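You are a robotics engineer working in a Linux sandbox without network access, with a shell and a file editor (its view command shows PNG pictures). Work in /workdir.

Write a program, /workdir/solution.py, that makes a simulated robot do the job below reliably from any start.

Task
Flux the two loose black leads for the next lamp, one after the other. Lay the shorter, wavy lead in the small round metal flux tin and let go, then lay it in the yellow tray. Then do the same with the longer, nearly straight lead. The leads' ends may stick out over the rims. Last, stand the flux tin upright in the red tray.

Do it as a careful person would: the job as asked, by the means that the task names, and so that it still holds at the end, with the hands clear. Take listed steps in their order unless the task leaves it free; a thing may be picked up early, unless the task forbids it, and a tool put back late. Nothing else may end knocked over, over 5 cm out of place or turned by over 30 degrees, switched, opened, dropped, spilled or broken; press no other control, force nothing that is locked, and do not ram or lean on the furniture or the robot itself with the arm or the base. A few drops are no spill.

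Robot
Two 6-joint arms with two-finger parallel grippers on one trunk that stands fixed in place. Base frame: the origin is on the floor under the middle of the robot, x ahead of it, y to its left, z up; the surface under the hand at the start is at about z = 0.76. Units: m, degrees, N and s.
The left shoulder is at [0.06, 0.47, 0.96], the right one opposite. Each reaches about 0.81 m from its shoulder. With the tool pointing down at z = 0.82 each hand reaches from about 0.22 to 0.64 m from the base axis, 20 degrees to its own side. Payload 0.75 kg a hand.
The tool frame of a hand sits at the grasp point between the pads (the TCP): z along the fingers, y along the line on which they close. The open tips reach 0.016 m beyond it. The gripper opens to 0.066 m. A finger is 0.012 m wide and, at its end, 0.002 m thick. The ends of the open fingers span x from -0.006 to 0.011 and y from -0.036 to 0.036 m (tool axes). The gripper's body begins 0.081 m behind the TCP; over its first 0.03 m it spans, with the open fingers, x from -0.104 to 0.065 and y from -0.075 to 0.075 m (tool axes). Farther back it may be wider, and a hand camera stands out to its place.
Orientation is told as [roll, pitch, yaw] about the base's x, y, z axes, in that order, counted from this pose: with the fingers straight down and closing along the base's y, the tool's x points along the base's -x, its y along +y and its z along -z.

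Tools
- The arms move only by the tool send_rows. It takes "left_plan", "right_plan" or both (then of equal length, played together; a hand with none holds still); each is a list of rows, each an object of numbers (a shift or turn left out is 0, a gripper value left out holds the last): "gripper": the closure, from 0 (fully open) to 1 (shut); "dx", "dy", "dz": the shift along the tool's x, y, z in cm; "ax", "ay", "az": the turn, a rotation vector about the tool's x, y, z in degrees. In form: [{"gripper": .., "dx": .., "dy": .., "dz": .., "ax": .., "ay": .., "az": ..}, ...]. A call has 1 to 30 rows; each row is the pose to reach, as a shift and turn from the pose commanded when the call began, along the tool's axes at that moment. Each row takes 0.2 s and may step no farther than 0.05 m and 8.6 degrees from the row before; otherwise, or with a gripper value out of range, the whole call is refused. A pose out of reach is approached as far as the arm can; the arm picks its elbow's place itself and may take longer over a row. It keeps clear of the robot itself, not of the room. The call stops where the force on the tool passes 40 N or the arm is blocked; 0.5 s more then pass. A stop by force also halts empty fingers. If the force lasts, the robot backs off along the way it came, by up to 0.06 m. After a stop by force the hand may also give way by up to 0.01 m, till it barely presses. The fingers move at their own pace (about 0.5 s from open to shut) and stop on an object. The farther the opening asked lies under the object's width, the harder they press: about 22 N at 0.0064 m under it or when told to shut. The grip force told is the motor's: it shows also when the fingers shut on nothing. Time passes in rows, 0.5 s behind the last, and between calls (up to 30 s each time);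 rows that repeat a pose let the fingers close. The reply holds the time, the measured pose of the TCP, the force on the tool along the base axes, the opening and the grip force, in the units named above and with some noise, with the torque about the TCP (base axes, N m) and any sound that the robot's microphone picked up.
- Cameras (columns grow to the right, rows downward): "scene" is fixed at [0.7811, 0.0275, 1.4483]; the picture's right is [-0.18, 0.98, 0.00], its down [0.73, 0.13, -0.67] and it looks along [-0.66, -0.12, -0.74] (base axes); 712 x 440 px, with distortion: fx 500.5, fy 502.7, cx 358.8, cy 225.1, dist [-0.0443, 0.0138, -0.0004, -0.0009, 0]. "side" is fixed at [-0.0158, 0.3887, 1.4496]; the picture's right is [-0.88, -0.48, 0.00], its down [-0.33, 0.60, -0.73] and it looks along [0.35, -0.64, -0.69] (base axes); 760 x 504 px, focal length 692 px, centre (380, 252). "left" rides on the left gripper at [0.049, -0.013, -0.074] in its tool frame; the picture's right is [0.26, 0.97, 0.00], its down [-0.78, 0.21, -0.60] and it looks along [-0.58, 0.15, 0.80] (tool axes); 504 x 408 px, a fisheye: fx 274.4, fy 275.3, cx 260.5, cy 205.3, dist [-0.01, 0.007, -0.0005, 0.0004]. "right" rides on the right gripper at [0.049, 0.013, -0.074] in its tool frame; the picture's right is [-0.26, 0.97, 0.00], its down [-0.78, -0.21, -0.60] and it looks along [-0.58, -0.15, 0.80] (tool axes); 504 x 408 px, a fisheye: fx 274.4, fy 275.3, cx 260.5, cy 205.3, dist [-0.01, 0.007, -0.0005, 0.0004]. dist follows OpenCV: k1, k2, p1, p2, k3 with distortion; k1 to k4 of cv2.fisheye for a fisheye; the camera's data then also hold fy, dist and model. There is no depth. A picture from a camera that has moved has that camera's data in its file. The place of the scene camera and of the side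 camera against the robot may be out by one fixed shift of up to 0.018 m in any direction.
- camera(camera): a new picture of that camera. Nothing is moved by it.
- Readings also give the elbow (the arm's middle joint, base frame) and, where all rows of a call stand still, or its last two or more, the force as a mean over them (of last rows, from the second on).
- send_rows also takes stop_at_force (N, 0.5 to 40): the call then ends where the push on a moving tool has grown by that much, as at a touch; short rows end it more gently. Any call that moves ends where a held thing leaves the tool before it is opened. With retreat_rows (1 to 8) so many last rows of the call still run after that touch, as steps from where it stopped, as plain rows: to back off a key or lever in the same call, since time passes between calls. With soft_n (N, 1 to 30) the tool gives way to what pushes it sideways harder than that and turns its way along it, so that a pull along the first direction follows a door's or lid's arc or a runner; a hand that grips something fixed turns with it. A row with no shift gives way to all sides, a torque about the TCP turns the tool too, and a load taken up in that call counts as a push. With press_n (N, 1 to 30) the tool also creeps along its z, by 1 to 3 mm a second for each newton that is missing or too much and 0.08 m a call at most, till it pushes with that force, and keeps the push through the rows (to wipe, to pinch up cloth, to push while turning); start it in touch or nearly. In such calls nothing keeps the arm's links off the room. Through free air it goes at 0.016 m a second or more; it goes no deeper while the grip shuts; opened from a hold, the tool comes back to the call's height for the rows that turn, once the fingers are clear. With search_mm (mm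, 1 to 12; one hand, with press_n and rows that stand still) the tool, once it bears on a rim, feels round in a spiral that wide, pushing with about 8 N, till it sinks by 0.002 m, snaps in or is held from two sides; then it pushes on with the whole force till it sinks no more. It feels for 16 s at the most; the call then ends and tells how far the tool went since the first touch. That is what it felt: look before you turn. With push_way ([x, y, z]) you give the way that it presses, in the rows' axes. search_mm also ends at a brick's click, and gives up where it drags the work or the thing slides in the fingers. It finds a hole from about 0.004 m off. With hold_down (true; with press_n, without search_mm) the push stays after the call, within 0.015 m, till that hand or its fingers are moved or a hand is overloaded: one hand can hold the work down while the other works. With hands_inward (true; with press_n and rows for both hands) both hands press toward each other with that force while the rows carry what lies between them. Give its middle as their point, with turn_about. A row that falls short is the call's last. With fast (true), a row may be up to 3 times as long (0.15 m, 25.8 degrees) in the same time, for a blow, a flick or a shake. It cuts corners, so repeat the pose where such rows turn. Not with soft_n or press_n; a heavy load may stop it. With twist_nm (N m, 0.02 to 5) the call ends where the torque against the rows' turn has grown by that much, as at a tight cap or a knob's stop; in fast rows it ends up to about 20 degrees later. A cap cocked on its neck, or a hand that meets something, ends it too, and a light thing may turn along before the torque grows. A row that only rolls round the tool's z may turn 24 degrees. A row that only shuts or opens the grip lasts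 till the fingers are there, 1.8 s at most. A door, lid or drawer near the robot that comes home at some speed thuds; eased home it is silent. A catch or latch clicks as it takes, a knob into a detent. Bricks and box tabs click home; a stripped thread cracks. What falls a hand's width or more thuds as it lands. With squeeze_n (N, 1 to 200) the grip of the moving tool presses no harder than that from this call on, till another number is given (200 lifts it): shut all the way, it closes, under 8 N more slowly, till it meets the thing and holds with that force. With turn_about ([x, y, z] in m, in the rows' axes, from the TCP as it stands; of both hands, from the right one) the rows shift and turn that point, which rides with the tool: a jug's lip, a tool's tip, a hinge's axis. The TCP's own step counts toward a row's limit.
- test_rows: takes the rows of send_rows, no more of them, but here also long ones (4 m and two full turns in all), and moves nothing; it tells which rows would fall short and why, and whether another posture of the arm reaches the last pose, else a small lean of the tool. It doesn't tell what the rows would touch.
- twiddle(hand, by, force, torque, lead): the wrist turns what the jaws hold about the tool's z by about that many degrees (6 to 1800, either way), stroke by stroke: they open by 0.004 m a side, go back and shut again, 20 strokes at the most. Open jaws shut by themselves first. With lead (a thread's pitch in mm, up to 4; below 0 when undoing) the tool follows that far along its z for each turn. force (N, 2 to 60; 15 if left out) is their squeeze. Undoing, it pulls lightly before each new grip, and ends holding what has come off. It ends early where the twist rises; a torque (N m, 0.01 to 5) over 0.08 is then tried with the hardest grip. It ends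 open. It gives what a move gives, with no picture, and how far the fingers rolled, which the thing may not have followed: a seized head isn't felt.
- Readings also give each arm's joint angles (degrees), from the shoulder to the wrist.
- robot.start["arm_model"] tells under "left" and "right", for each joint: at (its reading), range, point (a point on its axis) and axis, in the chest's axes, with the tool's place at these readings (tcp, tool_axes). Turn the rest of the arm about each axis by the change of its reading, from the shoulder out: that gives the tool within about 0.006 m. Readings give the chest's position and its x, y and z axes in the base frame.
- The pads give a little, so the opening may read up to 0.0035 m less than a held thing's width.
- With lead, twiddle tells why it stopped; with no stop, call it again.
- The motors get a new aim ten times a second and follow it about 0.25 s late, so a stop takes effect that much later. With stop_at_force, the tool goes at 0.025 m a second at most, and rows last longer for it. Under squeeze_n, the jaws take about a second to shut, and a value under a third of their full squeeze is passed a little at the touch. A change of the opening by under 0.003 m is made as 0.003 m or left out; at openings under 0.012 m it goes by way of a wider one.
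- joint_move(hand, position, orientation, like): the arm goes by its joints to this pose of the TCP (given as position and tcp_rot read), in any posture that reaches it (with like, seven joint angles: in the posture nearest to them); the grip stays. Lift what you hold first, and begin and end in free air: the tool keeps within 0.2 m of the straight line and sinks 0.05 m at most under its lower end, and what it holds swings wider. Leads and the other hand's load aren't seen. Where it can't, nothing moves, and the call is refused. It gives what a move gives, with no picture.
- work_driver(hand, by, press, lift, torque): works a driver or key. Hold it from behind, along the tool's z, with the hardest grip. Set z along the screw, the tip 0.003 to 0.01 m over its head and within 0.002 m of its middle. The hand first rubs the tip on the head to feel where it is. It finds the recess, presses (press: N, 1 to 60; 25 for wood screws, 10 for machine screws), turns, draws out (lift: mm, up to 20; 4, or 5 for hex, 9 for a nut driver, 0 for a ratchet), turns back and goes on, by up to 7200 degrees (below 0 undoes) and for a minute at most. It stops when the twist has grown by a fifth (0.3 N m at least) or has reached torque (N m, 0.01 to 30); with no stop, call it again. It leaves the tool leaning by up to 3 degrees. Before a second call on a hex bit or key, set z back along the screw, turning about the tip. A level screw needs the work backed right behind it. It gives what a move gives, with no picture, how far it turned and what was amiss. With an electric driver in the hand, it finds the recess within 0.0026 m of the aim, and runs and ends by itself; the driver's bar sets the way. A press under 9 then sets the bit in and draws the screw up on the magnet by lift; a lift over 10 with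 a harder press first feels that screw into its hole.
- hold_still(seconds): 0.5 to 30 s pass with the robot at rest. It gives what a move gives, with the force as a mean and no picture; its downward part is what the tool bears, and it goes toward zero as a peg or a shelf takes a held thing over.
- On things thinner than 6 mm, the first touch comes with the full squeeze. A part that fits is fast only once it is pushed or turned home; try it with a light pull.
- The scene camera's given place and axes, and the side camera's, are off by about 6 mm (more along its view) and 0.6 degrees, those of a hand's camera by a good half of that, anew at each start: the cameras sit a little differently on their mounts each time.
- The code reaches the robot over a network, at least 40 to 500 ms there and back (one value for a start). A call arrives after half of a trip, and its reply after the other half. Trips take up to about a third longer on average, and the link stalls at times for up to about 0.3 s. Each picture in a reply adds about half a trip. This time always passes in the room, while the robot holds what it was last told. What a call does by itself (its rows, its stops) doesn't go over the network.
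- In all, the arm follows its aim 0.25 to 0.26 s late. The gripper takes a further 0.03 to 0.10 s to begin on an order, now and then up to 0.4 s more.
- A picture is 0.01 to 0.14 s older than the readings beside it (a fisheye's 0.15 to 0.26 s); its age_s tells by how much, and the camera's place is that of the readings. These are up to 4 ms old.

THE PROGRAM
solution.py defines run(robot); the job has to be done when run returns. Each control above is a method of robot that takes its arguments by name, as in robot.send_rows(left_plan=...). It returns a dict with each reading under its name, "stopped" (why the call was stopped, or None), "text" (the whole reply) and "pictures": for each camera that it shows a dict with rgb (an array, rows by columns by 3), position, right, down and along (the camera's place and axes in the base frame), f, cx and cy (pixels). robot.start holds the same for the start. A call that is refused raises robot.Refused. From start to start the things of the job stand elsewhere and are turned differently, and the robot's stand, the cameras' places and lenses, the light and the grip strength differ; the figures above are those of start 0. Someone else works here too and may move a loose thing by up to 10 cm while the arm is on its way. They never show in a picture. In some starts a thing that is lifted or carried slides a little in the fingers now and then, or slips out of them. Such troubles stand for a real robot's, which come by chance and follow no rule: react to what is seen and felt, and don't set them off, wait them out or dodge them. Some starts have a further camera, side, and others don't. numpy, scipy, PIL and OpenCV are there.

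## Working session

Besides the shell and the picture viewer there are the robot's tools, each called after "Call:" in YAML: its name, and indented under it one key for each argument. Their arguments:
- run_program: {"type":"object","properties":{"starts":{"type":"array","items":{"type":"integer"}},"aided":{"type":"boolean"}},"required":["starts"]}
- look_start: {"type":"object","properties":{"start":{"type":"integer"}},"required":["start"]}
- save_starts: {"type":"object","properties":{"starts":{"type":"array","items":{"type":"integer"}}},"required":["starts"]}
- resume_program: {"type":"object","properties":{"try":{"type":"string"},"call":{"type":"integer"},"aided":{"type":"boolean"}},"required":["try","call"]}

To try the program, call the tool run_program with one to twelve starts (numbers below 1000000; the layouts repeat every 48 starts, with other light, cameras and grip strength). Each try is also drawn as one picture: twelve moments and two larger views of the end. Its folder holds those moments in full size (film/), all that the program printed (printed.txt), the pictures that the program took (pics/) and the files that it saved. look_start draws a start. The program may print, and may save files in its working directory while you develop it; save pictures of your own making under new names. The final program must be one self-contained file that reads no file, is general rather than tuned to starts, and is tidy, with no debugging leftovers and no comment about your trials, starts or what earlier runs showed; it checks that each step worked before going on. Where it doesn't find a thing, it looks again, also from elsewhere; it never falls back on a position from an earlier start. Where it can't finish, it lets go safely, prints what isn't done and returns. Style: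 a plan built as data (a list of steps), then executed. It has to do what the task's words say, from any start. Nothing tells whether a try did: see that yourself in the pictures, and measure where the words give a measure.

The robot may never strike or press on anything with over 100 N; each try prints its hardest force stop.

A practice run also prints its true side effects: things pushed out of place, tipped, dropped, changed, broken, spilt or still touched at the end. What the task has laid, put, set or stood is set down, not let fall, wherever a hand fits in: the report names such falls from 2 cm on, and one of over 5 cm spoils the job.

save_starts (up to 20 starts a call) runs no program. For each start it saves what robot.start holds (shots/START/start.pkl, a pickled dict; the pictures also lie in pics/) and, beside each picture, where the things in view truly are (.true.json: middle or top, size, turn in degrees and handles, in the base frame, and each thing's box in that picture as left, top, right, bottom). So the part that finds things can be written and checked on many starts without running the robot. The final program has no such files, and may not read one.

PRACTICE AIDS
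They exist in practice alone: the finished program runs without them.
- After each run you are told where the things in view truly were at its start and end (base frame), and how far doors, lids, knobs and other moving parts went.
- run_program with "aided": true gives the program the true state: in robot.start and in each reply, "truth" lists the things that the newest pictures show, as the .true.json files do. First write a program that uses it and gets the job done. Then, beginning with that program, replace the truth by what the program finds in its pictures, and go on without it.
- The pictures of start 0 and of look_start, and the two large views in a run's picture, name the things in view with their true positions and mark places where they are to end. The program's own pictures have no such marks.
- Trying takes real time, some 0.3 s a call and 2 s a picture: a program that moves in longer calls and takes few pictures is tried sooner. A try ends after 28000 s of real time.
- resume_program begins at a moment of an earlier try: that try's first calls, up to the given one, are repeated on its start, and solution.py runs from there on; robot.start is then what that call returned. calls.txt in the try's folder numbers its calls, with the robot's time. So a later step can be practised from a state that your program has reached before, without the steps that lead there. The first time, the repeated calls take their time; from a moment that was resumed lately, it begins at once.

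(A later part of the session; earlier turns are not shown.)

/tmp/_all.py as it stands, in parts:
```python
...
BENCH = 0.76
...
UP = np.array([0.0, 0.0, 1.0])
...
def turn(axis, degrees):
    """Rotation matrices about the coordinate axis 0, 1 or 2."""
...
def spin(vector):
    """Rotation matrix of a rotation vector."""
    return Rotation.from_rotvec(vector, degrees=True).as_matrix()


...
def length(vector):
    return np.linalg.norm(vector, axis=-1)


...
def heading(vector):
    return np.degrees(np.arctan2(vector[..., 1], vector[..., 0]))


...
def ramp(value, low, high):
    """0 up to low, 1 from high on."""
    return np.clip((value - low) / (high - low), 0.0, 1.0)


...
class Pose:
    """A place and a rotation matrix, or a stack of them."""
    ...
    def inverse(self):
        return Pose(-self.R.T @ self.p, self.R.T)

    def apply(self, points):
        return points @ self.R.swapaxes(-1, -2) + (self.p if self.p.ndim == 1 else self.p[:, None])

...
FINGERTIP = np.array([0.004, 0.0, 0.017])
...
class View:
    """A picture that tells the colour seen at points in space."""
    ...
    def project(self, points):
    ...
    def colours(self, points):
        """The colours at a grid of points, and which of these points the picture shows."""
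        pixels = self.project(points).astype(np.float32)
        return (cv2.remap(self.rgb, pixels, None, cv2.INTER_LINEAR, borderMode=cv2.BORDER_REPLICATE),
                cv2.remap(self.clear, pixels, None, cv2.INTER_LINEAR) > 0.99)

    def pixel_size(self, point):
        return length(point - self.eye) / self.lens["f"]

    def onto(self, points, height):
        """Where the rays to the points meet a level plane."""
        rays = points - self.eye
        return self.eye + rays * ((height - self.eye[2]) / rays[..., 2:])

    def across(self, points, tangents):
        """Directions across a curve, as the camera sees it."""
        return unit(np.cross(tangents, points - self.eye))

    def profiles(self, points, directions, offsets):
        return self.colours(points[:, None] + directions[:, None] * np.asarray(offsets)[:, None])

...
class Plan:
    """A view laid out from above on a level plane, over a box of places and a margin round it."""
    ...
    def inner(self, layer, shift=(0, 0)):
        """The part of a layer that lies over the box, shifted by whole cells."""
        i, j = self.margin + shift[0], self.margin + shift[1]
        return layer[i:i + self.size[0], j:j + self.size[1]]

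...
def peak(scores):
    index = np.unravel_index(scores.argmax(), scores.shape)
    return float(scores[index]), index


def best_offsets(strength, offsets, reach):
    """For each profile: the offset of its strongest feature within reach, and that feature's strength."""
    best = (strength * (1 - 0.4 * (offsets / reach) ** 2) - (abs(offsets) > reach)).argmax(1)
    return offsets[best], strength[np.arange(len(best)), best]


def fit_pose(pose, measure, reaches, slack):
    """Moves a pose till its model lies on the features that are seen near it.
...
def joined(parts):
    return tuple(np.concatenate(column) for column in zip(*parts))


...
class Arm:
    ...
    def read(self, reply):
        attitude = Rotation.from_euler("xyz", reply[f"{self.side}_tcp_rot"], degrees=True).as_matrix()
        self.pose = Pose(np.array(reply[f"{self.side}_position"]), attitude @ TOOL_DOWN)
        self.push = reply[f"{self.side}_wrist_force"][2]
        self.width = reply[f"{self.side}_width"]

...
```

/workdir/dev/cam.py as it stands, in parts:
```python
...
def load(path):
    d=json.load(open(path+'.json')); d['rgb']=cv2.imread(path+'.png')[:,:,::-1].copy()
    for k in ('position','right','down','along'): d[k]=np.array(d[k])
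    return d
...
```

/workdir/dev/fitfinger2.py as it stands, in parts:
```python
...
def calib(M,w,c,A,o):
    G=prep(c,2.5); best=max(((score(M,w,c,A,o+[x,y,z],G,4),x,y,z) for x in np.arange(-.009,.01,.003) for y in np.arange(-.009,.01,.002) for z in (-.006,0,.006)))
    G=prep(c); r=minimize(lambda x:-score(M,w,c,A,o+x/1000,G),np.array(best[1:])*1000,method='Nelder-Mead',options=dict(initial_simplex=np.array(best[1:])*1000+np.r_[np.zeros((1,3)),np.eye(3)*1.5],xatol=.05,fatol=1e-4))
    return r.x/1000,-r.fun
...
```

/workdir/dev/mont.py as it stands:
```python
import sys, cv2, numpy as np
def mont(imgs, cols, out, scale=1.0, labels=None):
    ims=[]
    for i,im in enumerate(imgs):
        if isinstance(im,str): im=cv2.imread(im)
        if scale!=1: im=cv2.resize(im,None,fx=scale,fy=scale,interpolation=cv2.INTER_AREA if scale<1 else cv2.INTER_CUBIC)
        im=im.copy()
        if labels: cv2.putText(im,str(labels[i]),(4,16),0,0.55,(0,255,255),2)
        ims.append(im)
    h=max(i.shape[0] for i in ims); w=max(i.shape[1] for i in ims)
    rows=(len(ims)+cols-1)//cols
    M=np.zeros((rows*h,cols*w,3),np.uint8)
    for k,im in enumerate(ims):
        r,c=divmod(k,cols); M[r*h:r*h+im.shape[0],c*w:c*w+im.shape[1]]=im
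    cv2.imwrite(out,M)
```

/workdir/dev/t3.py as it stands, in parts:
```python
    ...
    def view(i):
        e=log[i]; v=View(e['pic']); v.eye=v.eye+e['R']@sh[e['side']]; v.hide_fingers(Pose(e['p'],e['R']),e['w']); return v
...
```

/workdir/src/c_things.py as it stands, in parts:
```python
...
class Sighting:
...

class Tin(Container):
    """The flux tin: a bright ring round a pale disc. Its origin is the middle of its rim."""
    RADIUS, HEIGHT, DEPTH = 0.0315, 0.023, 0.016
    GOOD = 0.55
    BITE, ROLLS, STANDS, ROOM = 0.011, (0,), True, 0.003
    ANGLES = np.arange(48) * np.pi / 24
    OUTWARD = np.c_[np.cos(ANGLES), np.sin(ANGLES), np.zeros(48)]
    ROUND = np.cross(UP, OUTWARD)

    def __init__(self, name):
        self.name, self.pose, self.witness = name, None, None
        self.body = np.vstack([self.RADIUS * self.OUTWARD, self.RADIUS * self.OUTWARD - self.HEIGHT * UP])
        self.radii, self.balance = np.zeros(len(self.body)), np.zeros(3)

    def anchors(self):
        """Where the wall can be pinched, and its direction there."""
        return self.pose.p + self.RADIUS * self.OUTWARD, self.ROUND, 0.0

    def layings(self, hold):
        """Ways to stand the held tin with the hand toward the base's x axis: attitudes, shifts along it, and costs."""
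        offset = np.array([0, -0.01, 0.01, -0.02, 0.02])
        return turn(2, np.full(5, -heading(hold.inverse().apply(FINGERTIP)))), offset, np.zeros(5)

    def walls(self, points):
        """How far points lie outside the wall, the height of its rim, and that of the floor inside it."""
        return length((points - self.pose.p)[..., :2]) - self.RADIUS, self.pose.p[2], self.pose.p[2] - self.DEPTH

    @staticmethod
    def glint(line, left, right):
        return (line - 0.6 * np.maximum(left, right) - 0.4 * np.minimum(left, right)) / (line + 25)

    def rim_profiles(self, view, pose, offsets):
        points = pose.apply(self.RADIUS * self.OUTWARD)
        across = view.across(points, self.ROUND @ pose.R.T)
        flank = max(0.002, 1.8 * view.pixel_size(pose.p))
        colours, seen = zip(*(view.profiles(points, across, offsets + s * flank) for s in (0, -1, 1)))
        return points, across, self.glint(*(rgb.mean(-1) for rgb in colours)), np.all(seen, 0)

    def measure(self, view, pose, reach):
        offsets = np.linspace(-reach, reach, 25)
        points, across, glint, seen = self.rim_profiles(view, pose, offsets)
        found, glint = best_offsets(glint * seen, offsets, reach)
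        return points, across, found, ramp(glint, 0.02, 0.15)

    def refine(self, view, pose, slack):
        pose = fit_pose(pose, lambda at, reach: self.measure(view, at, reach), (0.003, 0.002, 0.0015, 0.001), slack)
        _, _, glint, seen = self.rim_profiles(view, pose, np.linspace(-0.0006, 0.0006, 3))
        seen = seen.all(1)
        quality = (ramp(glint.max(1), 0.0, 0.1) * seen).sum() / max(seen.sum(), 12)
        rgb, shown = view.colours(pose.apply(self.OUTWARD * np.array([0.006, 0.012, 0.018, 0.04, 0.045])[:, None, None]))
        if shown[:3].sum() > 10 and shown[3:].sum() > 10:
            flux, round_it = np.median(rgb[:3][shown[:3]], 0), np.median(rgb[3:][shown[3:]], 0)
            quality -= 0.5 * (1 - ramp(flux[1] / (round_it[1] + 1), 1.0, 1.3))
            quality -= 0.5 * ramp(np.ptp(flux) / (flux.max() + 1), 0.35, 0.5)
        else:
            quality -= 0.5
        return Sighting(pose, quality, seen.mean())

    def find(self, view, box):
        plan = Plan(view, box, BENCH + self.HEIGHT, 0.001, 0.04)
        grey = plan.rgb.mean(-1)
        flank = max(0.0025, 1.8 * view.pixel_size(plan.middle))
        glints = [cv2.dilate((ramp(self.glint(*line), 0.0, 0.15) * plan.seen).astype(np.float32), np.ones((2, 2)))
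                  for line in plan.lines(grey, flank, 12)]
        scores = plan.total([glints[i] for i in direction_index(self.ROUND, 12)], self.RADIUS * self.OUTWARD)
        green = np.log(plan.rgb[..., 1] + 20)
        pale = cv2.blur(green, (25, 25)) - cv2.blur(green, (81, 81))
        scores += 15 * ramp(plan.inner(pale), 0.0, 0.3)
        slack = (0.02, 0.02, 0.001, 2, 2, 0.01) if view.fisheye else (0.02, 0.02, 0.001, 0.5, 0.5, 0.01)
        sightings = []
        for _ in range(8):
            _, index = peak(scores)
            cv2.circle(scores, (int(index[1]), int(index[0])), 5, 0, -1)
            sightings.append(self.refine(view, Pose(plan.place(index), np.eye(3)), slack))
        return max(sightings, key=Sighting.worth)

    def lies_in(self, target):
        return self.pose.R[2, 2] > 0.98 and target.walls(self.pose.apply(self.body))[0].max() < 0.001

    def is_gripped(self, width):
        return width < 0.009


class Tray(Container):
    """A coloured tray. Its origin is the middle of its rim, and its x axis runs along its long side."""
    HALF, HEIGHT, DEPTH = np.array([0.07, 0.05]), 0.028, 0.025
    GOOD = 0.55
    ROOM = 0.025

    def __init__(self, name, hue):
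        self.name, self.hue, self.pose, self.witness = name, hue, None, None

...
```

```bash
cd /workdir; grep -v "REPLY None" runs/007_start0/log.txt | cut -c1-260 | awk -F'[][ ]+' '$2<150' 
```

```text
[  0   0.0] start wavy lead (341,30,762.9) rpy[-0. -0. 86.]
[  0   0.0] start straight lead (306,-239,763.0) rpy[  -0.    0. -160.]
[  0   0.0] start flux tin (258,-24,783.0) rpy[ 0. -0. -0.]
[  0   0.0] start yellow tray (427,94,788.0) rpy[  0.   0. 100.]
[  0   0.0] start red tray (435,-85,788.0) rpy[  0.   0. 173.]
[  0   0.0] STEP the wavy lead into the flux tin
[  3  13.2]   v01 examine flux tin q0.51 s1.00 (255,-23,782.6) rpy[1. 1. 0.] d[-3.  1. -0.] 0.1s TRUE [258. -31. 771.] yaw 142.0 tilt 0 z [0.76, 0.783]
[  7  24.1]    move l n=21 err [0.7 0.9 5. ] at (244,-8,874.9) rpy[  0.  -1. -45.] q[-69.  47.  61.   0.  71. -25.]
[  8  24.1]   v02 examine flux tin q0.58 s1.00 (255,-23,783.0) rpy[ 0.  0. -0.] d[-0. -0.  0.] 0.1s TRUE [258. -31. 771.] yaw 142.0 tilt 0 z [0.76, 0.783]
[ 12  29.5]   v03 examine wavy lead q0.90 s1.00 (343,31,762.3) rpy[ 0. -3. 86.] d[ 2.  0. -1.] 0.2s TRUE [345.  22. 765.] yaw 89.0 tilt 0 z [0.759, 0.771]
[ 12  29.5]  take left cost 19.6 (349,40,778.5) rpy[  7.   0. -62.] open 0.022 grounded True anchor [14. -5. -1.]
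[ 14  37.1]   v04 follow wavy lead q0.86 s0.47 (346,30,762.3) rpy[ 0. -3. 87.] d[ 3. -1. -0.] 0.0s TRUE [345.  22. 765.] yaw 89.0 tilt 0 z [0.759, 0.771]
[ 23  46.8]    sink 22 touch=True tipz=761.0 788.3/4 786.1/4 783.7/5 781.9/6 779.6/6 778.5/5 777.8/8 777.8/-3
[ 24  48.4]    grip 0.0 -> 0.0027 push -0.2 z 777.9
[ 27  53.1]   v05 follow flux tin q0.98 s0.77 (262,-24,782.2) rpy[-0.  0. -0.] d[0. 0. 0.] 0.0s TRUE [258. -31. 771.] yaw 142.0 tilt 0 z [0.76, 0.783]
[ 27  53.1]  lay cost 17.4 (268,-19,802.5) rpy[  1.   1. -68.] open 0.03 thing (260,-28,787.4) rpy[ 6.  0. 80.] width 0.0027
[ 33  60.1]    sink 8 touch=False tipz=785.8 811.7/5 809.3/5 807.6/4 805.0/4 802.7/5
[ 34  62.1]    grip 0.03 -> 0.03 push 0.7 z 802.3
[ 40  69.0]   v06 examine wavy lead q0.82 s1.00 (257,-22,785.8) rpy[40. 19. 81.] d[-3.  5. -2.] 1.2s TRUE [258. -33. 787.] yaw 82.0 tilt 0 z [0.76, 0.814]
[ 40  69.0]  result True
[ 40  69.0] STEP the wavy lead into the yellow tray
[ 42  74.0]   v07 examine yellow tray q0.94 s0.97 (427,91,788.0) rpy[ 0.  0. 98.] d[0. 0. 0.] 0.1s TRUE [433.  86. 774.] yaw 99.0 tilt 0 z [0.76, 0.788]
[ 42  74.0]  take left cost 13.8 (266,-25,789.3) rpy[ -7. -10. -86.] open 0.022 grounded False anchor [  4. -14.  -6.]
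[ 44  79.7]   v08 follow wavy lead q0.82 s0.78 (260,-27,785.6) rpy[40. 19. 80.] d[ 3. -5. -0.] 0.0s TRUE [258. -33. 787.] yaw 82.0 tilt 0 z [0.76, 0.814]
[ 51  87.1]    sink 10 touch=False tipz=771.7 799.4/6 796.9/5 794.7/6 793.3/6 790.5/5 789.0/6
[ 52  88.7]    grip 0.0 -> 0.0031 push 6.1 z 788.2
[ 53  90.5]    move l n=4 err [ 1.  -1.5  4.1] at (269,-30,826.3) rpy[ -7. -10. -87.] q[-64.  53.  61. -11.  60.  29.]
[ 54  93.8]    move l n=11 err [-2.1 -3.3  0.4] at (459,70,818.5) rpy[ -1.  -1. -37.] q[-45.  63.  42.  -1.  74.  -8.]
[ 55  93.8]   v09 follow yellow tray q0.93 s0.64 (432,89,788.0) rpy[  0.   0. 101.] d[0. 0. 0.] 0.1s TRUE [433.  86. 774.] yaw 99.0 tilt 0 z [0.76, 0.788]
[ 55  93.8]  lay cost 12.2 (442,89,780.1) rpy[ -0.  -1. -34.] open 0.03 thing (434,85,776.2) rpy[ 36.   9. 133.] width 0.0031
[ 61 100.9]    sink 8 touch=False tipz=763.8 788.9/5 785.9/4 784.3/5 782.7/6 780.9/6
[ 62 102.9]    grip 0.03 -> 0.03 push 0.0 z 781.1
[ 65 106.9]    grip 0.03 -> 0.03 push -7.4 z 841.4
[ 70 111.3]   v10 examine wavy lead q0.92 s1.00 (424,77,765.6) rpy[ -2.  -3. 135.] d[ -9.  -8. -11.] 1.1s TRUE [426.  70. 769.] yaw 139.0 tilt 0 z [0.763, 0.775]
[ 70 111.3]  result True
[ 70 111.3] STEP the straight lead into the flux tin
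[ 75 121.6]   v11 examine straight lead q0.96 s1.00 (302,-244,762.8) rpy[   0.   -1. -157.] d[-4. -4. -0.] 0.2s TRUE [ 301. -244.  762.] yaw 34.0 tilt 0 z [0.759, 0.765]
[ 75 121.6]  take right cost 16.1 (299,-249,777.0) rpy[ 0.  0. 22.] open 0.022 grounded True anchor [ 9.  4. -3.]
[ 77 125.2]   v12 follow straight lead q0.88 s0.94 (304,-242,762.8) rpy[   0.   -1. -158.] d[2. 2. 0.] 0.0s TRUE [ 301. -244.  762.] yaw 34.0 tilt 0 z [0.759, 0.765]
[ 86 134.6]    sink 22 touch=True tipz=759.3 787.0/6 784.5/6 783.1/8 780.5/7 779.3/6 776.6/7 776.3/12 776.3/-1
[ 87 136.2]    grip 0.0 -> 0.0031 push 0.5 z 776.4
[ 89 142.2]    move r n=14 err [ 1.4 -0.8  3. ] at (260,13,821.1) rpy[-0. -1. 89.] q[ 67.  53.  61.  -0.  65. -21.]
[ 90 142.2]   v13 follow flux tin q0.78 s0.67 (259,-29,782.8) rpy[-0.  0. -0.] d[-0.  0. -0.] 0.0s TRUE [258. -31. 771.] yaw 142.0 tilt 0 z [0.76, 0.783]
[ 90 142.2]  lay cost 16.0 (260,-25,799.4) rpy[ 0. -1. 89.] open 0.03 thing (256,-20,785.3) rpy[  0.   0. -90.] width 0.0031
[ 97 150.1]    sink 9 touch=False tipz=783.5 808.9/6 807.3/5 803.8/6 802.4/4 801.1/5 800.6/5
[ 98 151.7]    grip 0.03 -> 0.03 push 5.3 z 799.2
[104 157.8]   v14 examine straight lead q0.93 s1.00 (258,-26,782.8) rpy[ 81.  -2. -93.] d[ 0. -5. -4.] 1.0s TRUE [258. -28. 778.] yaw 101.0 tilt 0 z [0.768, 0.789]
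[104 157.8]  result True
[104 157.8] STEP the straight lead into the yellow tray
[106 171.5]    move l n=19 err [ 0.1  4.2 -2.9] at (281,-2,866.9) rpy[  0.   1. -93.] q[-65.  51.  56.   0.  74.  28.]
[109 173.4]   v15 examine straight lead q0.97 s1.00 (257,-20,783.3) rpy[ 83.   3. -93.] d[-1.  6.  0.] 1.2s TRUE [258. -28. 778.] yaw 101.0 tilt 0 z [0.768, 0.789]
[109 173.4]  take left cost 17.2 (258,-33,795.5) rpy[  0.   0. -93.] open 0.022 grounded False anchor [ 9. -4. -2.]
[110 179.2]    move l n=5 err [ 0.9  3.2 -4.7] at (259,-30,830.8) rpy[ -0.   1. -93.] q[-68.  57.  52.   0.  72.  24.]
[111 179.2]   v16 follow straight lead q0.88 s0.88 (260,-16,783.3) rpy[ 83.   3. -93.] d[ 3.  4. -0.] 0.0s TRUE [258. -28. 778.] yaw 101.0 tilt 0 z [0.768, 0.789]
[120 188.8]    sink 12 touch=False tipz=777.2 807.6/5 806.1/5 802.7/4 801.7/5 799.5/5 798.0/6 796.6/5 794.2/5
[121 190.4]    grip 0.0 -> 0.0031 push 5.2 z 793.9
[123 195.5]    move l n=11 err [ 0.1 -1.   2.9] at (424,67,835.1) rpy[  0.   8. -70.] q[-49.  64.  38.   3.  85.  21.]
[124 195.5]   v17 follow yellow tray q0.91 s0.54 (424,79,788.0) rpy[  0.   0. 101.] d[0. 0. 0.] 0.1s TRUE [425.  76. 774.] yaw 99.0 tilt 0 z [0.76, 0.788]
[124 195.5]  lay cost 17.1 (417,94,797.1) rpy[  0.   8. -67.] open 0.03 thing (410,107,786.9) rpy[ 83.  11. -67.] width 0.0031
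[130 202.7]    sink 8 touch=False tipz=781.6 806.5/6 804.7/5 803.3/5 800.6/5 797.9/4
[131 204.7]    grip 0.03 -> 0.03 push -0.1 z 797.1
[134 208.9]    move l n=3 err [-1.7  0.7 -3.7] at (421,135,870.9) rpy[ -0.   0. -67.] q[-43.  44.  67.  -0.  69.  24.]
[137 210.6]   v18 examine straight lead q0.99 s1.00 (412,102,780.7) rpy[-38.  12. -66.] d[ 1. -5. -7.] 1.2s TRUE [414.  96. 785.] yaw 129.0 tilt 0 z [0.764, 0.806]
[137 210.6]  result True
[137 210.6] STEP the flux tin into the red tray
[139 214.8]   v19 examine red tray q0.87 s0.93 (432,-80,788.0) rpy[  0.   0. 167.] d[2. 2. 0.] 0.1s TRUE [437. -94. 774.] yaw 171.0 tilt 0 z [0.76, 0.788]
[141 225.5]    move r n=19 err [ 0.4 -1.   3.9] at (243,-36,873.3) rpy[ 0. -0. 45.] q[67. 40. 74. -0. 66. 22.]
[142 225.5]   v20 examine flux tin q0.41 s1.00 (256,-21,782.9) rpy[-0.  0.  0.] d[0. 4. 0.] 0.0s TRUE [258. -31. 771.] yaw 143.0 tilt 0 z [0.76, 0.783]
[142 225.5]  FAILED the flux tin isn't where it was
[143 227.6]    move r n=3 err [-1.2  1.1 -2.6] at (240,-39,867.2) rpy[ 0.  0. 44.] q[67. 40. 75.  0. 65. 23.]
[144 227.6]   v21 examine flux tin q0.54 s1.00 (256,-25,782.6) rpy[0. 1. 0.] d[-0.  0. -0.] 0.1s TRUE [258. -31. 771.] yaw 143.0 tilt 0 z [0.76, 0.783]
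[145 232.6]    move r n=18 err [-4.6  1.3  1.1] at (295,-349,1001.1) rpy[1. 0. 0.] q[ 27.  -5. 108.   1.  78.  26.]
[148 238.4]    move l n=21 err [1.8 0.4 8. ] at (245,-8,877.9) rpy[  0.  -1. -45.] q[-69.  47.  60.   1.  72. -24.]
[149 238.4]   v22 examine flux tin q0.53 s1.00 (256,-23,783.0) rpy[-0.  0.  0.] d[-2.  0.  0.] 0.1s TRUE [258. -31. 771.] yaw 143.0 tilt 0 z [0.76, 0.783]
```

```bash
cd /workdir; python - <<'EOF'
s=open('src/c_things.py').read()
a=s.index('class Tin(Container):'); b=s.index('class Tray(Container):')
new='''class Tin(Container):
    """The flux tin: a pale disc at the bottom of a brown wall. Its origin is the middle of its rim."""
    INNER, RADIUS, OUTER, HEIGHT, DEPTH = 0.0300, 0.0312, 0.0325, 0.023, 0.016
    GOOD = 0.65
    BITE, ROLLS, STANDS, ROOM = 0.011, (8,), True, 0.003
    OUTWARD = turn(2, np.arange(48) * 7.5)[..., 0]
    ROUND = np.cross(UP, OUTWARD)

    def __init__(self, name):
        self.name, self.pose, self.witness = name, None, None
        self.body = np.vstack([self.OUTER * self.OUTWARD, self.OUTER * self.OUTWARD - self.HEIGHT * UP])
        self.radii, self.balance = np.zeros(len(self.body)), np.zeros(3)

    def anchors(self):
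        """Where the wall can be pinched, its direction there, the way up along it, and no extra cost."""
        return self.pose.apply(self.RADIUS * self.OUTWARD), self.ROUND @ self.pose.R.T, self.pose.R[:, 2], 0.0

    def layings(self, hold):
        """Ways to stand the held tin with the hand toward the base's x axis: attitudes, shifts along it, and costs."""
        offset = np.array([0, -0.01, 0.01, -0.02, 0.02])
        return turn(2, np.full(5, -heading(hold.inverse().apply(FINGERTIP)))), offset, np.zeros(5)

    def walls(self, points):
        """How far points lie outside the wall, the height of its rim, and that of the floor inside it."""
        return length((points - self.pose.p)[..., :2]) - self.RADIUS, self.pose.p[2], self.pose.p[2] - self.DEPTH

    @staticmethod
    def paleness(rgb):
        return np.log(rgb.min(-1) + 20)

    @staticmethod
    def tint(rgb):
        return rgb / (rgb.sum(-1, keepdims=True) + 30)

    def flux_edge(self, view, pose):
        """The outline of the flux that is in sight, and how broad the inner wall looks behind it."""
        eye = pose.inverse().apply(view.eye)
        foot = self.INNER * self.OUTWARD - self.DEPTH * UP
        wall = self.INNER - length(foot + (eye - foot) * self.DEPTH / (eye[2] + self.DEPTH))
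        return pose.apply(np.where(wall[:, None] > 0, foot, self.INNER * self.OUTWARD)), wall

    def sides(self, view, pose, points, offsets, half):
        """The inward directions at a ring of points, and the colours just inside and outside places along them."""
        inward = view.across(points, self.ROUND @ pose.R.T)
        half = max(half, 1.2 * view.pixel_size(pose.p))
        (inside, seen), (outside, also) = (view.profiles(points, inward, offsets + s * half) for s in (1, -1))
        return inward, inside, outside, seen & also

    def measure(self, view, pose, reach):
        offsets = np.linspace(-reach, reach, 25)
        edge, wall = self.flux_edge(view, pose)
        inward, inside, outside, seen = self.sides(view, pose, edge, offsets, 0.0007)
        found, step = best_offsets((self.paleness(inside) - self.paleness(outside)) * seen, offsets, reach)
        parts = [(edge, inward, found, ramp(step, 0.05, 0.3))]
        rim = pose.apply(self.OUTER * self.OUTWARD)
        inward, inside, outside, seen = self.sides(view, pose, rim, offsets, 0.0007)
        found, step = best_offsets(length(self.tint(inside) - self.tint(outside)) * seen, offsets, reach)
        return joined(parts + [(rim, inward, found, ramp(step, 0.01, 0.05) * (wall > 0))])

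    def judge(self, view, pose):
        """How well the picture shows a pale disc that ends where it should, inside a brown wall."""
        edge, wall = self.flux_edge(view, pose)
        _, inside, outside, seen = self.sides(view, pose, edge, np.array([-0.0005, 0.0005]), 0.0015)
        seen = seen.all(1)
        step = (self.paleness(inside) - self.paleness(outside)).max(1)
        quality = (ramp(step, 0.05, 0.25) * seen).sum() / max(seen.sum(), 12)
        flux, shown = view.colours(edge.mean(0) + (edge - edge.mean(0)) * np.array([0.2, 0.5, 0.8])[:, None, None])
        if min(shown.sum(), seen.sum()) < 10:
            return 0.0, seen.mean()
        flux, wall = np.median(flux[shown], 0), np.median(outside[seen], (0, 1))
        red, green, blue = np.log((wall + 10) / (flux + 10))
        quality -= 0.5 * ramp(np.ptp(flux) / (flux.max() + 1), 0.35, 0.5) + 0.4 * (1 - ramp(red - blue, 0.0, 0.1))
        quality -= 0.4 * ramp(red - green, 0.25, 0.5) + 0.4 * ramp(-green, 1.2, 1.7)
        return quality, seen.mean()

    def refine(self, view, pose, slack):
        pose = fit_pose(pose, partial(self.measure, view), (0.008, 0.006, 0.004, 0.003, 0.002, 0.0015, 0.001), slack)
        return Sighting(pose, *self.judge(view, pose))

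    def guesses(self, view, box):
        """Places where something pale has something darker all round it."""
        plan = Plan(view, box, BENCH + self.HEIGHT - self.DEPTH / 2, 0.0015, 0.04)
        pale = cv2.blur(self.paleness(plan.rgb), (3, 3))
        within, round_it = cv2.blur(pale, (9, 9)), cv2.erode(pale, np.ones((5, 5)))
        scores = sum(np.where(plan.inner(plan.seen, near) & plan.inner(plan.seen, far),
                              ramp(plan.inner(within, near) - plan.inner(round_it, far), 0.05, 0.5), 0.4)
                     for near, far in (np.round(np.outer([0.016, 0.03], way[:2]) / plan.cell).astype(int)
                                       for way in self.OUTWARD[::2]))
        scores = cv2.GaussianBlur(scores.astype(np.float32), (0, 0), 1.5)
        for _ in range(10):
            _, index = peak(scores)
            cv2.circle(scores, (int(index[1]), int(index[0])), 6, 0, -1)
            yield plan.place(index)

    def find(self, view, box):
        """Looks for the tin standing upright."""
        return max((self.refine(view, Pose(place + self.DEPTH / 2 * UP, np.eye(3)), (0.02, 0.02, 0.0003, 0.3, 0.3, 0.01))
                    for place in self.guesses(view, box)), key=Sighting.worth)

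    def examine(self, views, containers):
        """Looks for the tin near its supposed place: upright, or else leaning on something."""
        upright = super().examine(views, containers)
        leans = [np.eye(3)] + [spin(25 * axis) for axis in self.OUTWARD[::8]]
        place = views[0].onto(upright.pose.p, BENCH + self.HEIGHT + 0.012)
        free = max((self.refine(views[0], Pose(place, lean), (0.02, 0.02, 0.02, 20, 20, 0.01)) for lean in leans),
                   key=Sighting.worth)
        return free if free.pose.R[2, 2] < 0.97 and free.quality > upright.quality else upright

    def follow(self, view):
        if self.pose.R[2, 2] > 0.97:
            return super().follow(view)
        return self.refine(view, self.pose, (0.01, 0.01, 0.0005, 1, 1, 0.01))

    def lies_in(self, target):
        return self.pose.R[2, 2] > 0.97 and target.walls(self.pose.apply(self.body))[0].max() < 0.002


'''
open('src/c_things.py','w').write(s[:a]+new+s[b:])
EOF
ls runs/005_start0 runs/005_start0/pics runs/006_start13/pics | head -120 | tr '\n' ' '; cat dev/t2.py | head -40
```

```text
runs/005_start0: calls.txt film film.png log.pkl pics printed.txt solution.py  runs/005_start0/pics: 000_left.json 000_left.png 000_right.json 000_right.png 000_scene.json 000_scene.png 000_side.json 000_side.png  runs/006_start13/pics: 000_left.json 000_left.png 000_right.json 000_right.png 000_scene.json 000_scene.png 000_side.json 000_side.png 004_left.json 004_left.png 006_left.json 006_left.png 008_left.json 008_left.png 011_left.json 011_left.png 013_left.json 013_left.png 015_left.json 015_left.png 017_left.json 017_left.png 020_left.json 020_left.png 022_left.json 022_left.png 024_left.json 024_left.png 026_left.json 026_left.png 029_left.json 029_left.png 031_left.json 031_left.png 047_right.json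 047_right.png 050_right.json 050_right.png 052_right.json 052_right.png 054_right.json 054_right.png 056_right.json 056_right.png 059_right.json 059_right.png 061_right.json 061_right.png 063_right.json 063_right.png 066_right.json 066_right.png 068_right.json 068_right.png 070_right.json 070_right.png 073_right.json 073_right.png 075_right.json 075_right.png from lib import *
import time
def tool(s,side): return Pose(np.array(s[side+'_position']),Rotation.from_euler('xyz',s[side+'_tcp_rot'],degrees=True).as_matrix()@TOOL_DOWN)
ims=[]
for i in range(34):
    s=C.start(i); line=f'{i:2d}'
    for side in ('left','right'):
        t0=time.time(); T=tool(s,side); d=camera_shift(s['pictures'][side],T,s[side+'_width']); line+=f' {(d*1000).round(1)}'
        v=View(s['pictures'][side]); v.eye=v.eye+T.R@d
        im=s['pictures'][side]['rgb'][:,:,::-1].copy(); im=(255*(im/255.)**0.7).astype(np.uint8)
        for sd in (-1,1):
            o=on_finger(FINGER_OUTLINE,sd,s[side+'_width']); pts=np.vstack([np.linspace(a,b,8) for a,b in zip(o,o[1:])])
            for p in v.project(T.apply(pts)): cv2.circle(im,(int(round(p[0])),int(round(p[1]))),1,(0,255,0),-1)
        ims.append(im[90:330,40:480])
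    print(line,round(time.time()-t0,2))
mont(ims[:36:],6,"/workdir/dev/m.png",0.7,labels=[f'{k//2}' for k in range(36)])
mont(ims[36:],4,'/workdir/dev/m2.png',labels=[f'{k//2}' for k in range(36,68)])
```

```bash
cd /workdir/dev; cat >> lib.py <<'EOF'
def unpack(d):
    lens=dict(d['lens']); lens['rgb']=cv2.imdecode(d['png'],1)
    v=View(lens); v.eye=d['eye']; v.clear=np.unpackbits(d['clear'])[:v.clear.size].reshape(v.clear.shape).astype(np.float32); return v
def tin_crop(v,tin,pose,label,size=210,half=0.052):
    u=v.project(pose.p[None]-0.008*UP)[0]; r=half/v.pixel_size(pose.p); s=size/(2*r)
    M=np.array([[s,0,size/2-s*u[0]],[0,s,size/2-s*u[1]]])
    im=cv2.warpAffine(np.ascontiguousarray(np.asarray(v.lens['rgb'])[:,:,::-1]),M,(size,size),flags=cv2.INTER_CUBIC)
    for pts,col in ((tin.flux_edge(v,pose)[0],(0,255,0)),(pose.apply(tin.OUTER*tin.OUTWARD),(255,0,255))):
        for p in v.project(pts[::2]):
            q=M@np.r_[p,1]
            if np.all(abs(q)<5000): cv2.circle(im,(int(round(q[0])),int(round(q[1]))),1,col,-1)
    cv2.putText(im,label,(2,12),0,0.42,(0,255,255),1); return im
EOF
cat > t5.py <<'EOF'
from lib import *
import pickle,time
ims=[]
for f in sorted(glob.glob('/workdir/runs/'+sys.argv[1]+'*/views.pkl')):
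  for e in pickle.load(open(f,'rb')):
    if e['thing']!='flux tin': continue
    v=unpack(e['views'][0]); tin=Tin('t'); tin.pose=Pose(*e['before']); t0=time.time()
    s=tin.examine([v],[]) if e['kind']=='examine' or len(sys.argv)>2 else tin.follow(v)
    tr=e['truth'].get('flux tin',{}); tilt=np.degrees(np.arccos(min(1,s.pose.R[2,2])))
    print(e['id'],e['kind'],f'q{s.quality:.2f} s{s.seen:.2f}',(s.pose.p*1000).round(1),f'tilt {tilt:.0f}',s.pose.R[:,2].round(2),tr.get('centre'),tr.get('tilt'),f'{time.time()-t0:.2f}s')
    ims.append(tin_crop(v,tin,s.pose,f"{e['id']} q{s.quality:.2f} t{tilt:.0f}"))
mont(ims,6,'/workdir/dev/m.png')
EOF
python t5.py 007 all
```

```text
v01 examine q0.69 s1.00 [253.1 -24.1 783. ] tilt 0 [-0.  0.  1.] [0.258, -0.031, 0.771] 0 0.15s
v02 examine q0.54 s1.00 [254.6 -20.6 783. ] tilt 0 [-0.  0.  1.] [0.258, -0.031, 0.771] 0 0.14s
v05 follow q0.57 s0.96 [257.3 -22.3 783. ] tilt 0 [0. 0. 1.] [0.258, -0.031, 0.771] 0 0.15s
v13 follow q0.67 s0.67 [256.2 -28.9 783. ] tilt 0 [0. 0. 1.] [0.258, -0.031, 0.771] 0 0.15s
v20 examine q0.59 s1.00 [254.2 -25.9 783. ] tilt 0 [0. 0. 1.] [0.258, -0.031, 0.771] 0 0.14s
v21 examine q0.49 s1.00 [253.9 -26.1 783. ] tilt 0 [0. 0. 1.] [0.258, -0.031, 0.771] 0 0.15s
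v22 examine q0.54 s1.00 [254.4 -20.7 783. ] tilt 0 [-0.  0.  1.] [0.258, -0.031, 0.771] 0 0.15s
v23 examine q0.52 s1.00 [254.4 -20.7 783. ] tilt 0 [0. 0. 1.] [0.258, -0.031, 0.771] 0 0.16s
v24 examine q0.60 s1.00 [253.9 -26.2 783. ] tilt 0 [0. 0. 1.] [0.258, -0.031, 0.771] 0 0.15s
v25 follow q0.56 s0.75 [254.2 -23.9 783. ] tilt 0 [-0. -0.  1.] [0.258, -0.031, 0.771] 0 0.15s
v26 examine q0.33 s1.00 [395.   -6.1 791.2] tilt 24 [-0.23  0.33  0.92] [0.435, -0.072, 0.787] 28 0.16s
v27 examine q0.50 s0.50 [ 530.8 -425.6  783. ] tilt 0 [0. 0. 1.] [0.435, -0.072, 0.787] 28 0.14s
v28 examine q0.78 s1.00 [434.4 -70.5 792.4] tilt 23 [-0.07 -0.38  0.92] [0.435, -0.072, 0.787] 28 0.16s
v29 follow q0.40 s0.75 [431.3 -69.6 783. ] tilt 0 [-0. -0.  1.] [0.435, -0.072, 0.787] 28 0.16s
v30 examine q0.90 s1.00 [434.5 -69.9 792.3] tilt 23 [-0.09 -0.39  0.92] [0.435, -0.072, 0.787] 28 0.15s
v31 follow q0.55 s0.62 [420.8 -16.4 798.8] tilt 22 [-0.37 -0.01  0.93] [0.435, -0.072, 0.787] 28 0.16s
v32 examine q0.95 s1.00 [434.3 -70.9 788.3] tilt 25 [-0.15 -0.4   0.91] [0.435, -0.072, 0.787] 28 0.17s
v33 follow q0.53 s0.62 [420.6 -16.3 799.1] tilt 22 [-0.37 -0.    0.93] [0.435, -0.072, 0.787] 28 0.16s
v34 examine q0.93 s1.00 [434.1 -69.9 792.3] tilt 23 [-0.09 -0.39  0.92] [0.435, -0.072, 0.787] 28 0.16s
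v35 follow q0.52 s0.69 [441.5 -14.7 776.8] tilt 48 [-0.05 -0.74  0.67] [0.435, -0.072, 0.787] 28 0.17s
v36 examine q0.93 s1.00 [434.3 -69.6 792.7] tilt 24 [-0.09 -0.39  0.92] [0.435, -0.072, 0.787] 28 0.16s
```

View /workdir/dev/m.png

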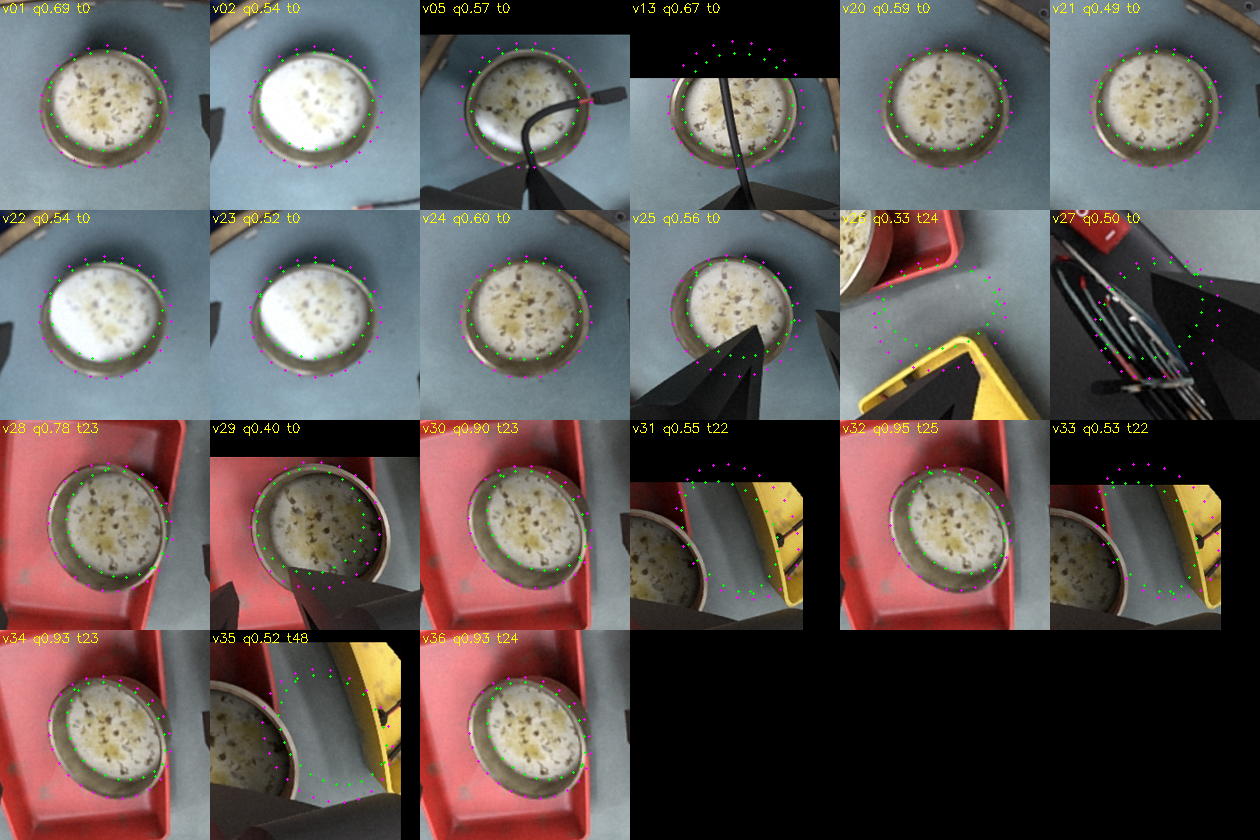

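```bash
cd /workdir/dev; cat > t6.py <<'EOF'
from lib import *
import pickle
E={e['id']:e for e in pickle.load(open('/workdir/runs/007_start0/views.pkl','rb'))}
ims=[]
for k in ('v01','v05','v20','v25','v29','v31'):
    e=E[k]; v=unpack(e['views'][0]); p=e['after'][0]
    if k in('v29','v31'): p=np.array([.433,-.07,.79])
    u=v.project(p[None]-0.006*UP)[0]; r=0.042/v.pixel_size(p); size=430; s=size/(2*r)
    M=np.array([[s,0,size/2-s*u[0]],[0,s,size/2-s*u[1]]])
    im=cv2.warpAffine(np.ascontiguousarray(np.asarray(v.lens['rgb'])[:,:,::-1]),M,(size,size),flags=cv2.INTER_CUBIC)
    cv2.putText(im,k+f' {(v.eye-p).round(3)}',(2,14),0,0.5,(0,255,255),1); ims.append(im)
mont(ims,3,'/workdir/dev/m.png')
EOF
python t6.py
```

```text
(no output)
```

View /workdir/dev/m.png

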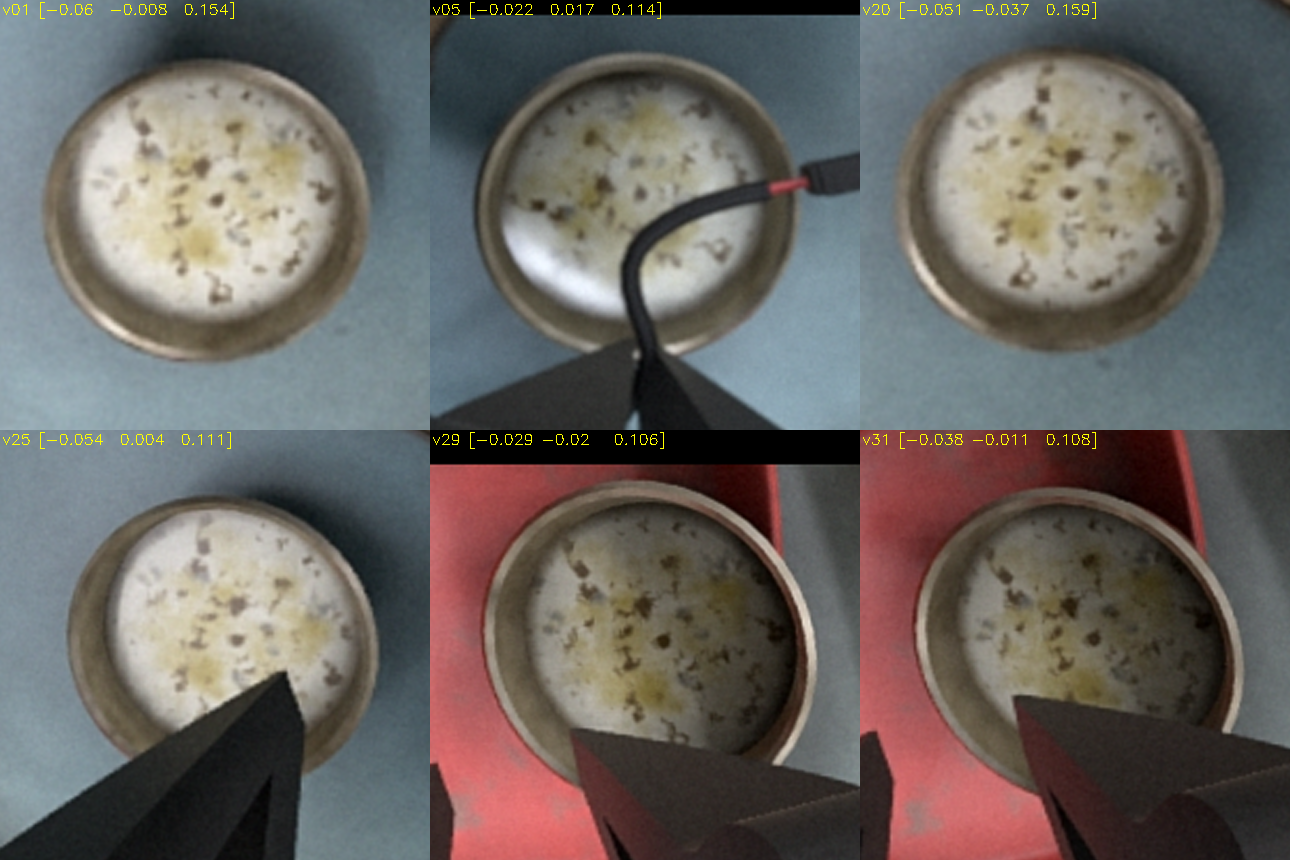

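```bash
cd /workdir/dev; cat > t7.py <<'EOF'
from lib import *
import pickle
from scipy.optimize import minimize
E={e['id']:e for e in pickle.load(open('/workdir/runs/007_start0/views.pkl','rb'))}
O=Tin.OUTWARD; RD=Tin.ROUND
def warm(c): return (c[...,0]-c[...,2])/(c.sum(-1)+30)
def red(c): return (c[...,0]-c[...,1])/(c.sum(-1)+30)
def edge(v,pts,f,h):
    inw=v.across(pts,RD); (a,s),(b,t)=(v.profiles(pts,inw,[k*h]) for k in (1,-1)); return (f(a,b)*s*t)[:,0]
rimf=lambda a,b: np.clip(np.maximum(warm(a)-warm(b),red(b)-red(a)),-0.1,0.1)
palef=lambda a,b: np.clip(Tin.paleness(a)-Tin.paleness(b),-0.5,0.5)
for k in ('v01','v02','v05','v13','v20','v21','v22','v24','v25'):
    e=E[k]; v=unpack(e['views'][0]); p=e['after'][0].copy(); p[2]=0.783
    best=min((minimize(lambda x:-edge(v,p+np.r_[x[:2],0]/1000+x[2]/1000*O,rimf,0.0006).mean(),[dx,dy,r],method='Nelder-Mead',options=dict(initial_simplex=np.array([dx,dy,r])+np.vstack([np.zeros(3),np.eye(3)]))) for dx in(-2,0,2) for dy in(-2,0,2) for r in (31,32.5)),key=lambda r:r.fun)
    c=p+np.r_[best.x[:2],0]/1000
    res=[]
    for D in np.arange(4,24,1.0):
        for R in np.arange(22,31,0.25):
            foot=c+R/1000*O-D/1000*UP; vis=length((v.onto(foot,0.783)-c)[:,:2])<best.x[2]/1000-0.003
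            res.append(((edge(v,foot,palef,0.0008)*vis).sum()/48,D,R,vis.mean()))
    print(k,best.x.round(2),round(-best.fun,3),c.round(4),np.round(max(res),3))
EOF
python t7.py
```

```text
v01 [-1.25 -1.65 31.74] 0.065 [ 0.254  -0.0247  0.783 ] [ 0.3  9.  26.5  1. ]
v02 [-0.59  1.48 31.15] 0.051 [ 0.2548 -0.0212  0.783 ] [ 0.292  7.    26.25   1.   ]
v05 [-2.24  0.47 31.26] 0.066 [ 0.2594 -0.023   0.783 ] [ 0.321 10.    26.     1.   ]
v13 [-1.75  1.71 31.15] 0.061 [ 0.2576 -0.0274  0.783 ] [ 0.265  7.    25.5    1.   ]
v20 [-1.52 -4.59 31.92] 0.067 [ 0.2548 -0.0257  0.783 ] [ 0.329 11.    26.75   1.   ]
v21 [-1.15 -1.44 31.97] 0.07 [ 0.2545 -0.0261  0.783 ] [ 0.339 10.    26.75   1.   ]
v22 [-0.99  1.46 31.19] 0.05 [ 0.2548 -0.0213  0.783 ] [ 0.289  7.    26.25   1.   ]
v24 [-2.41 -1.63 31.96] 0.067 [ 0.2545 -0.0261  0.783 ] [ 0.341 10.    26.75   1.   ]
v25 [-0.6   1.36 31.24] 0.064 [ 0.254  -0.0256  0.783 ] [ 0.244 10.    25.75   1.   ]
```

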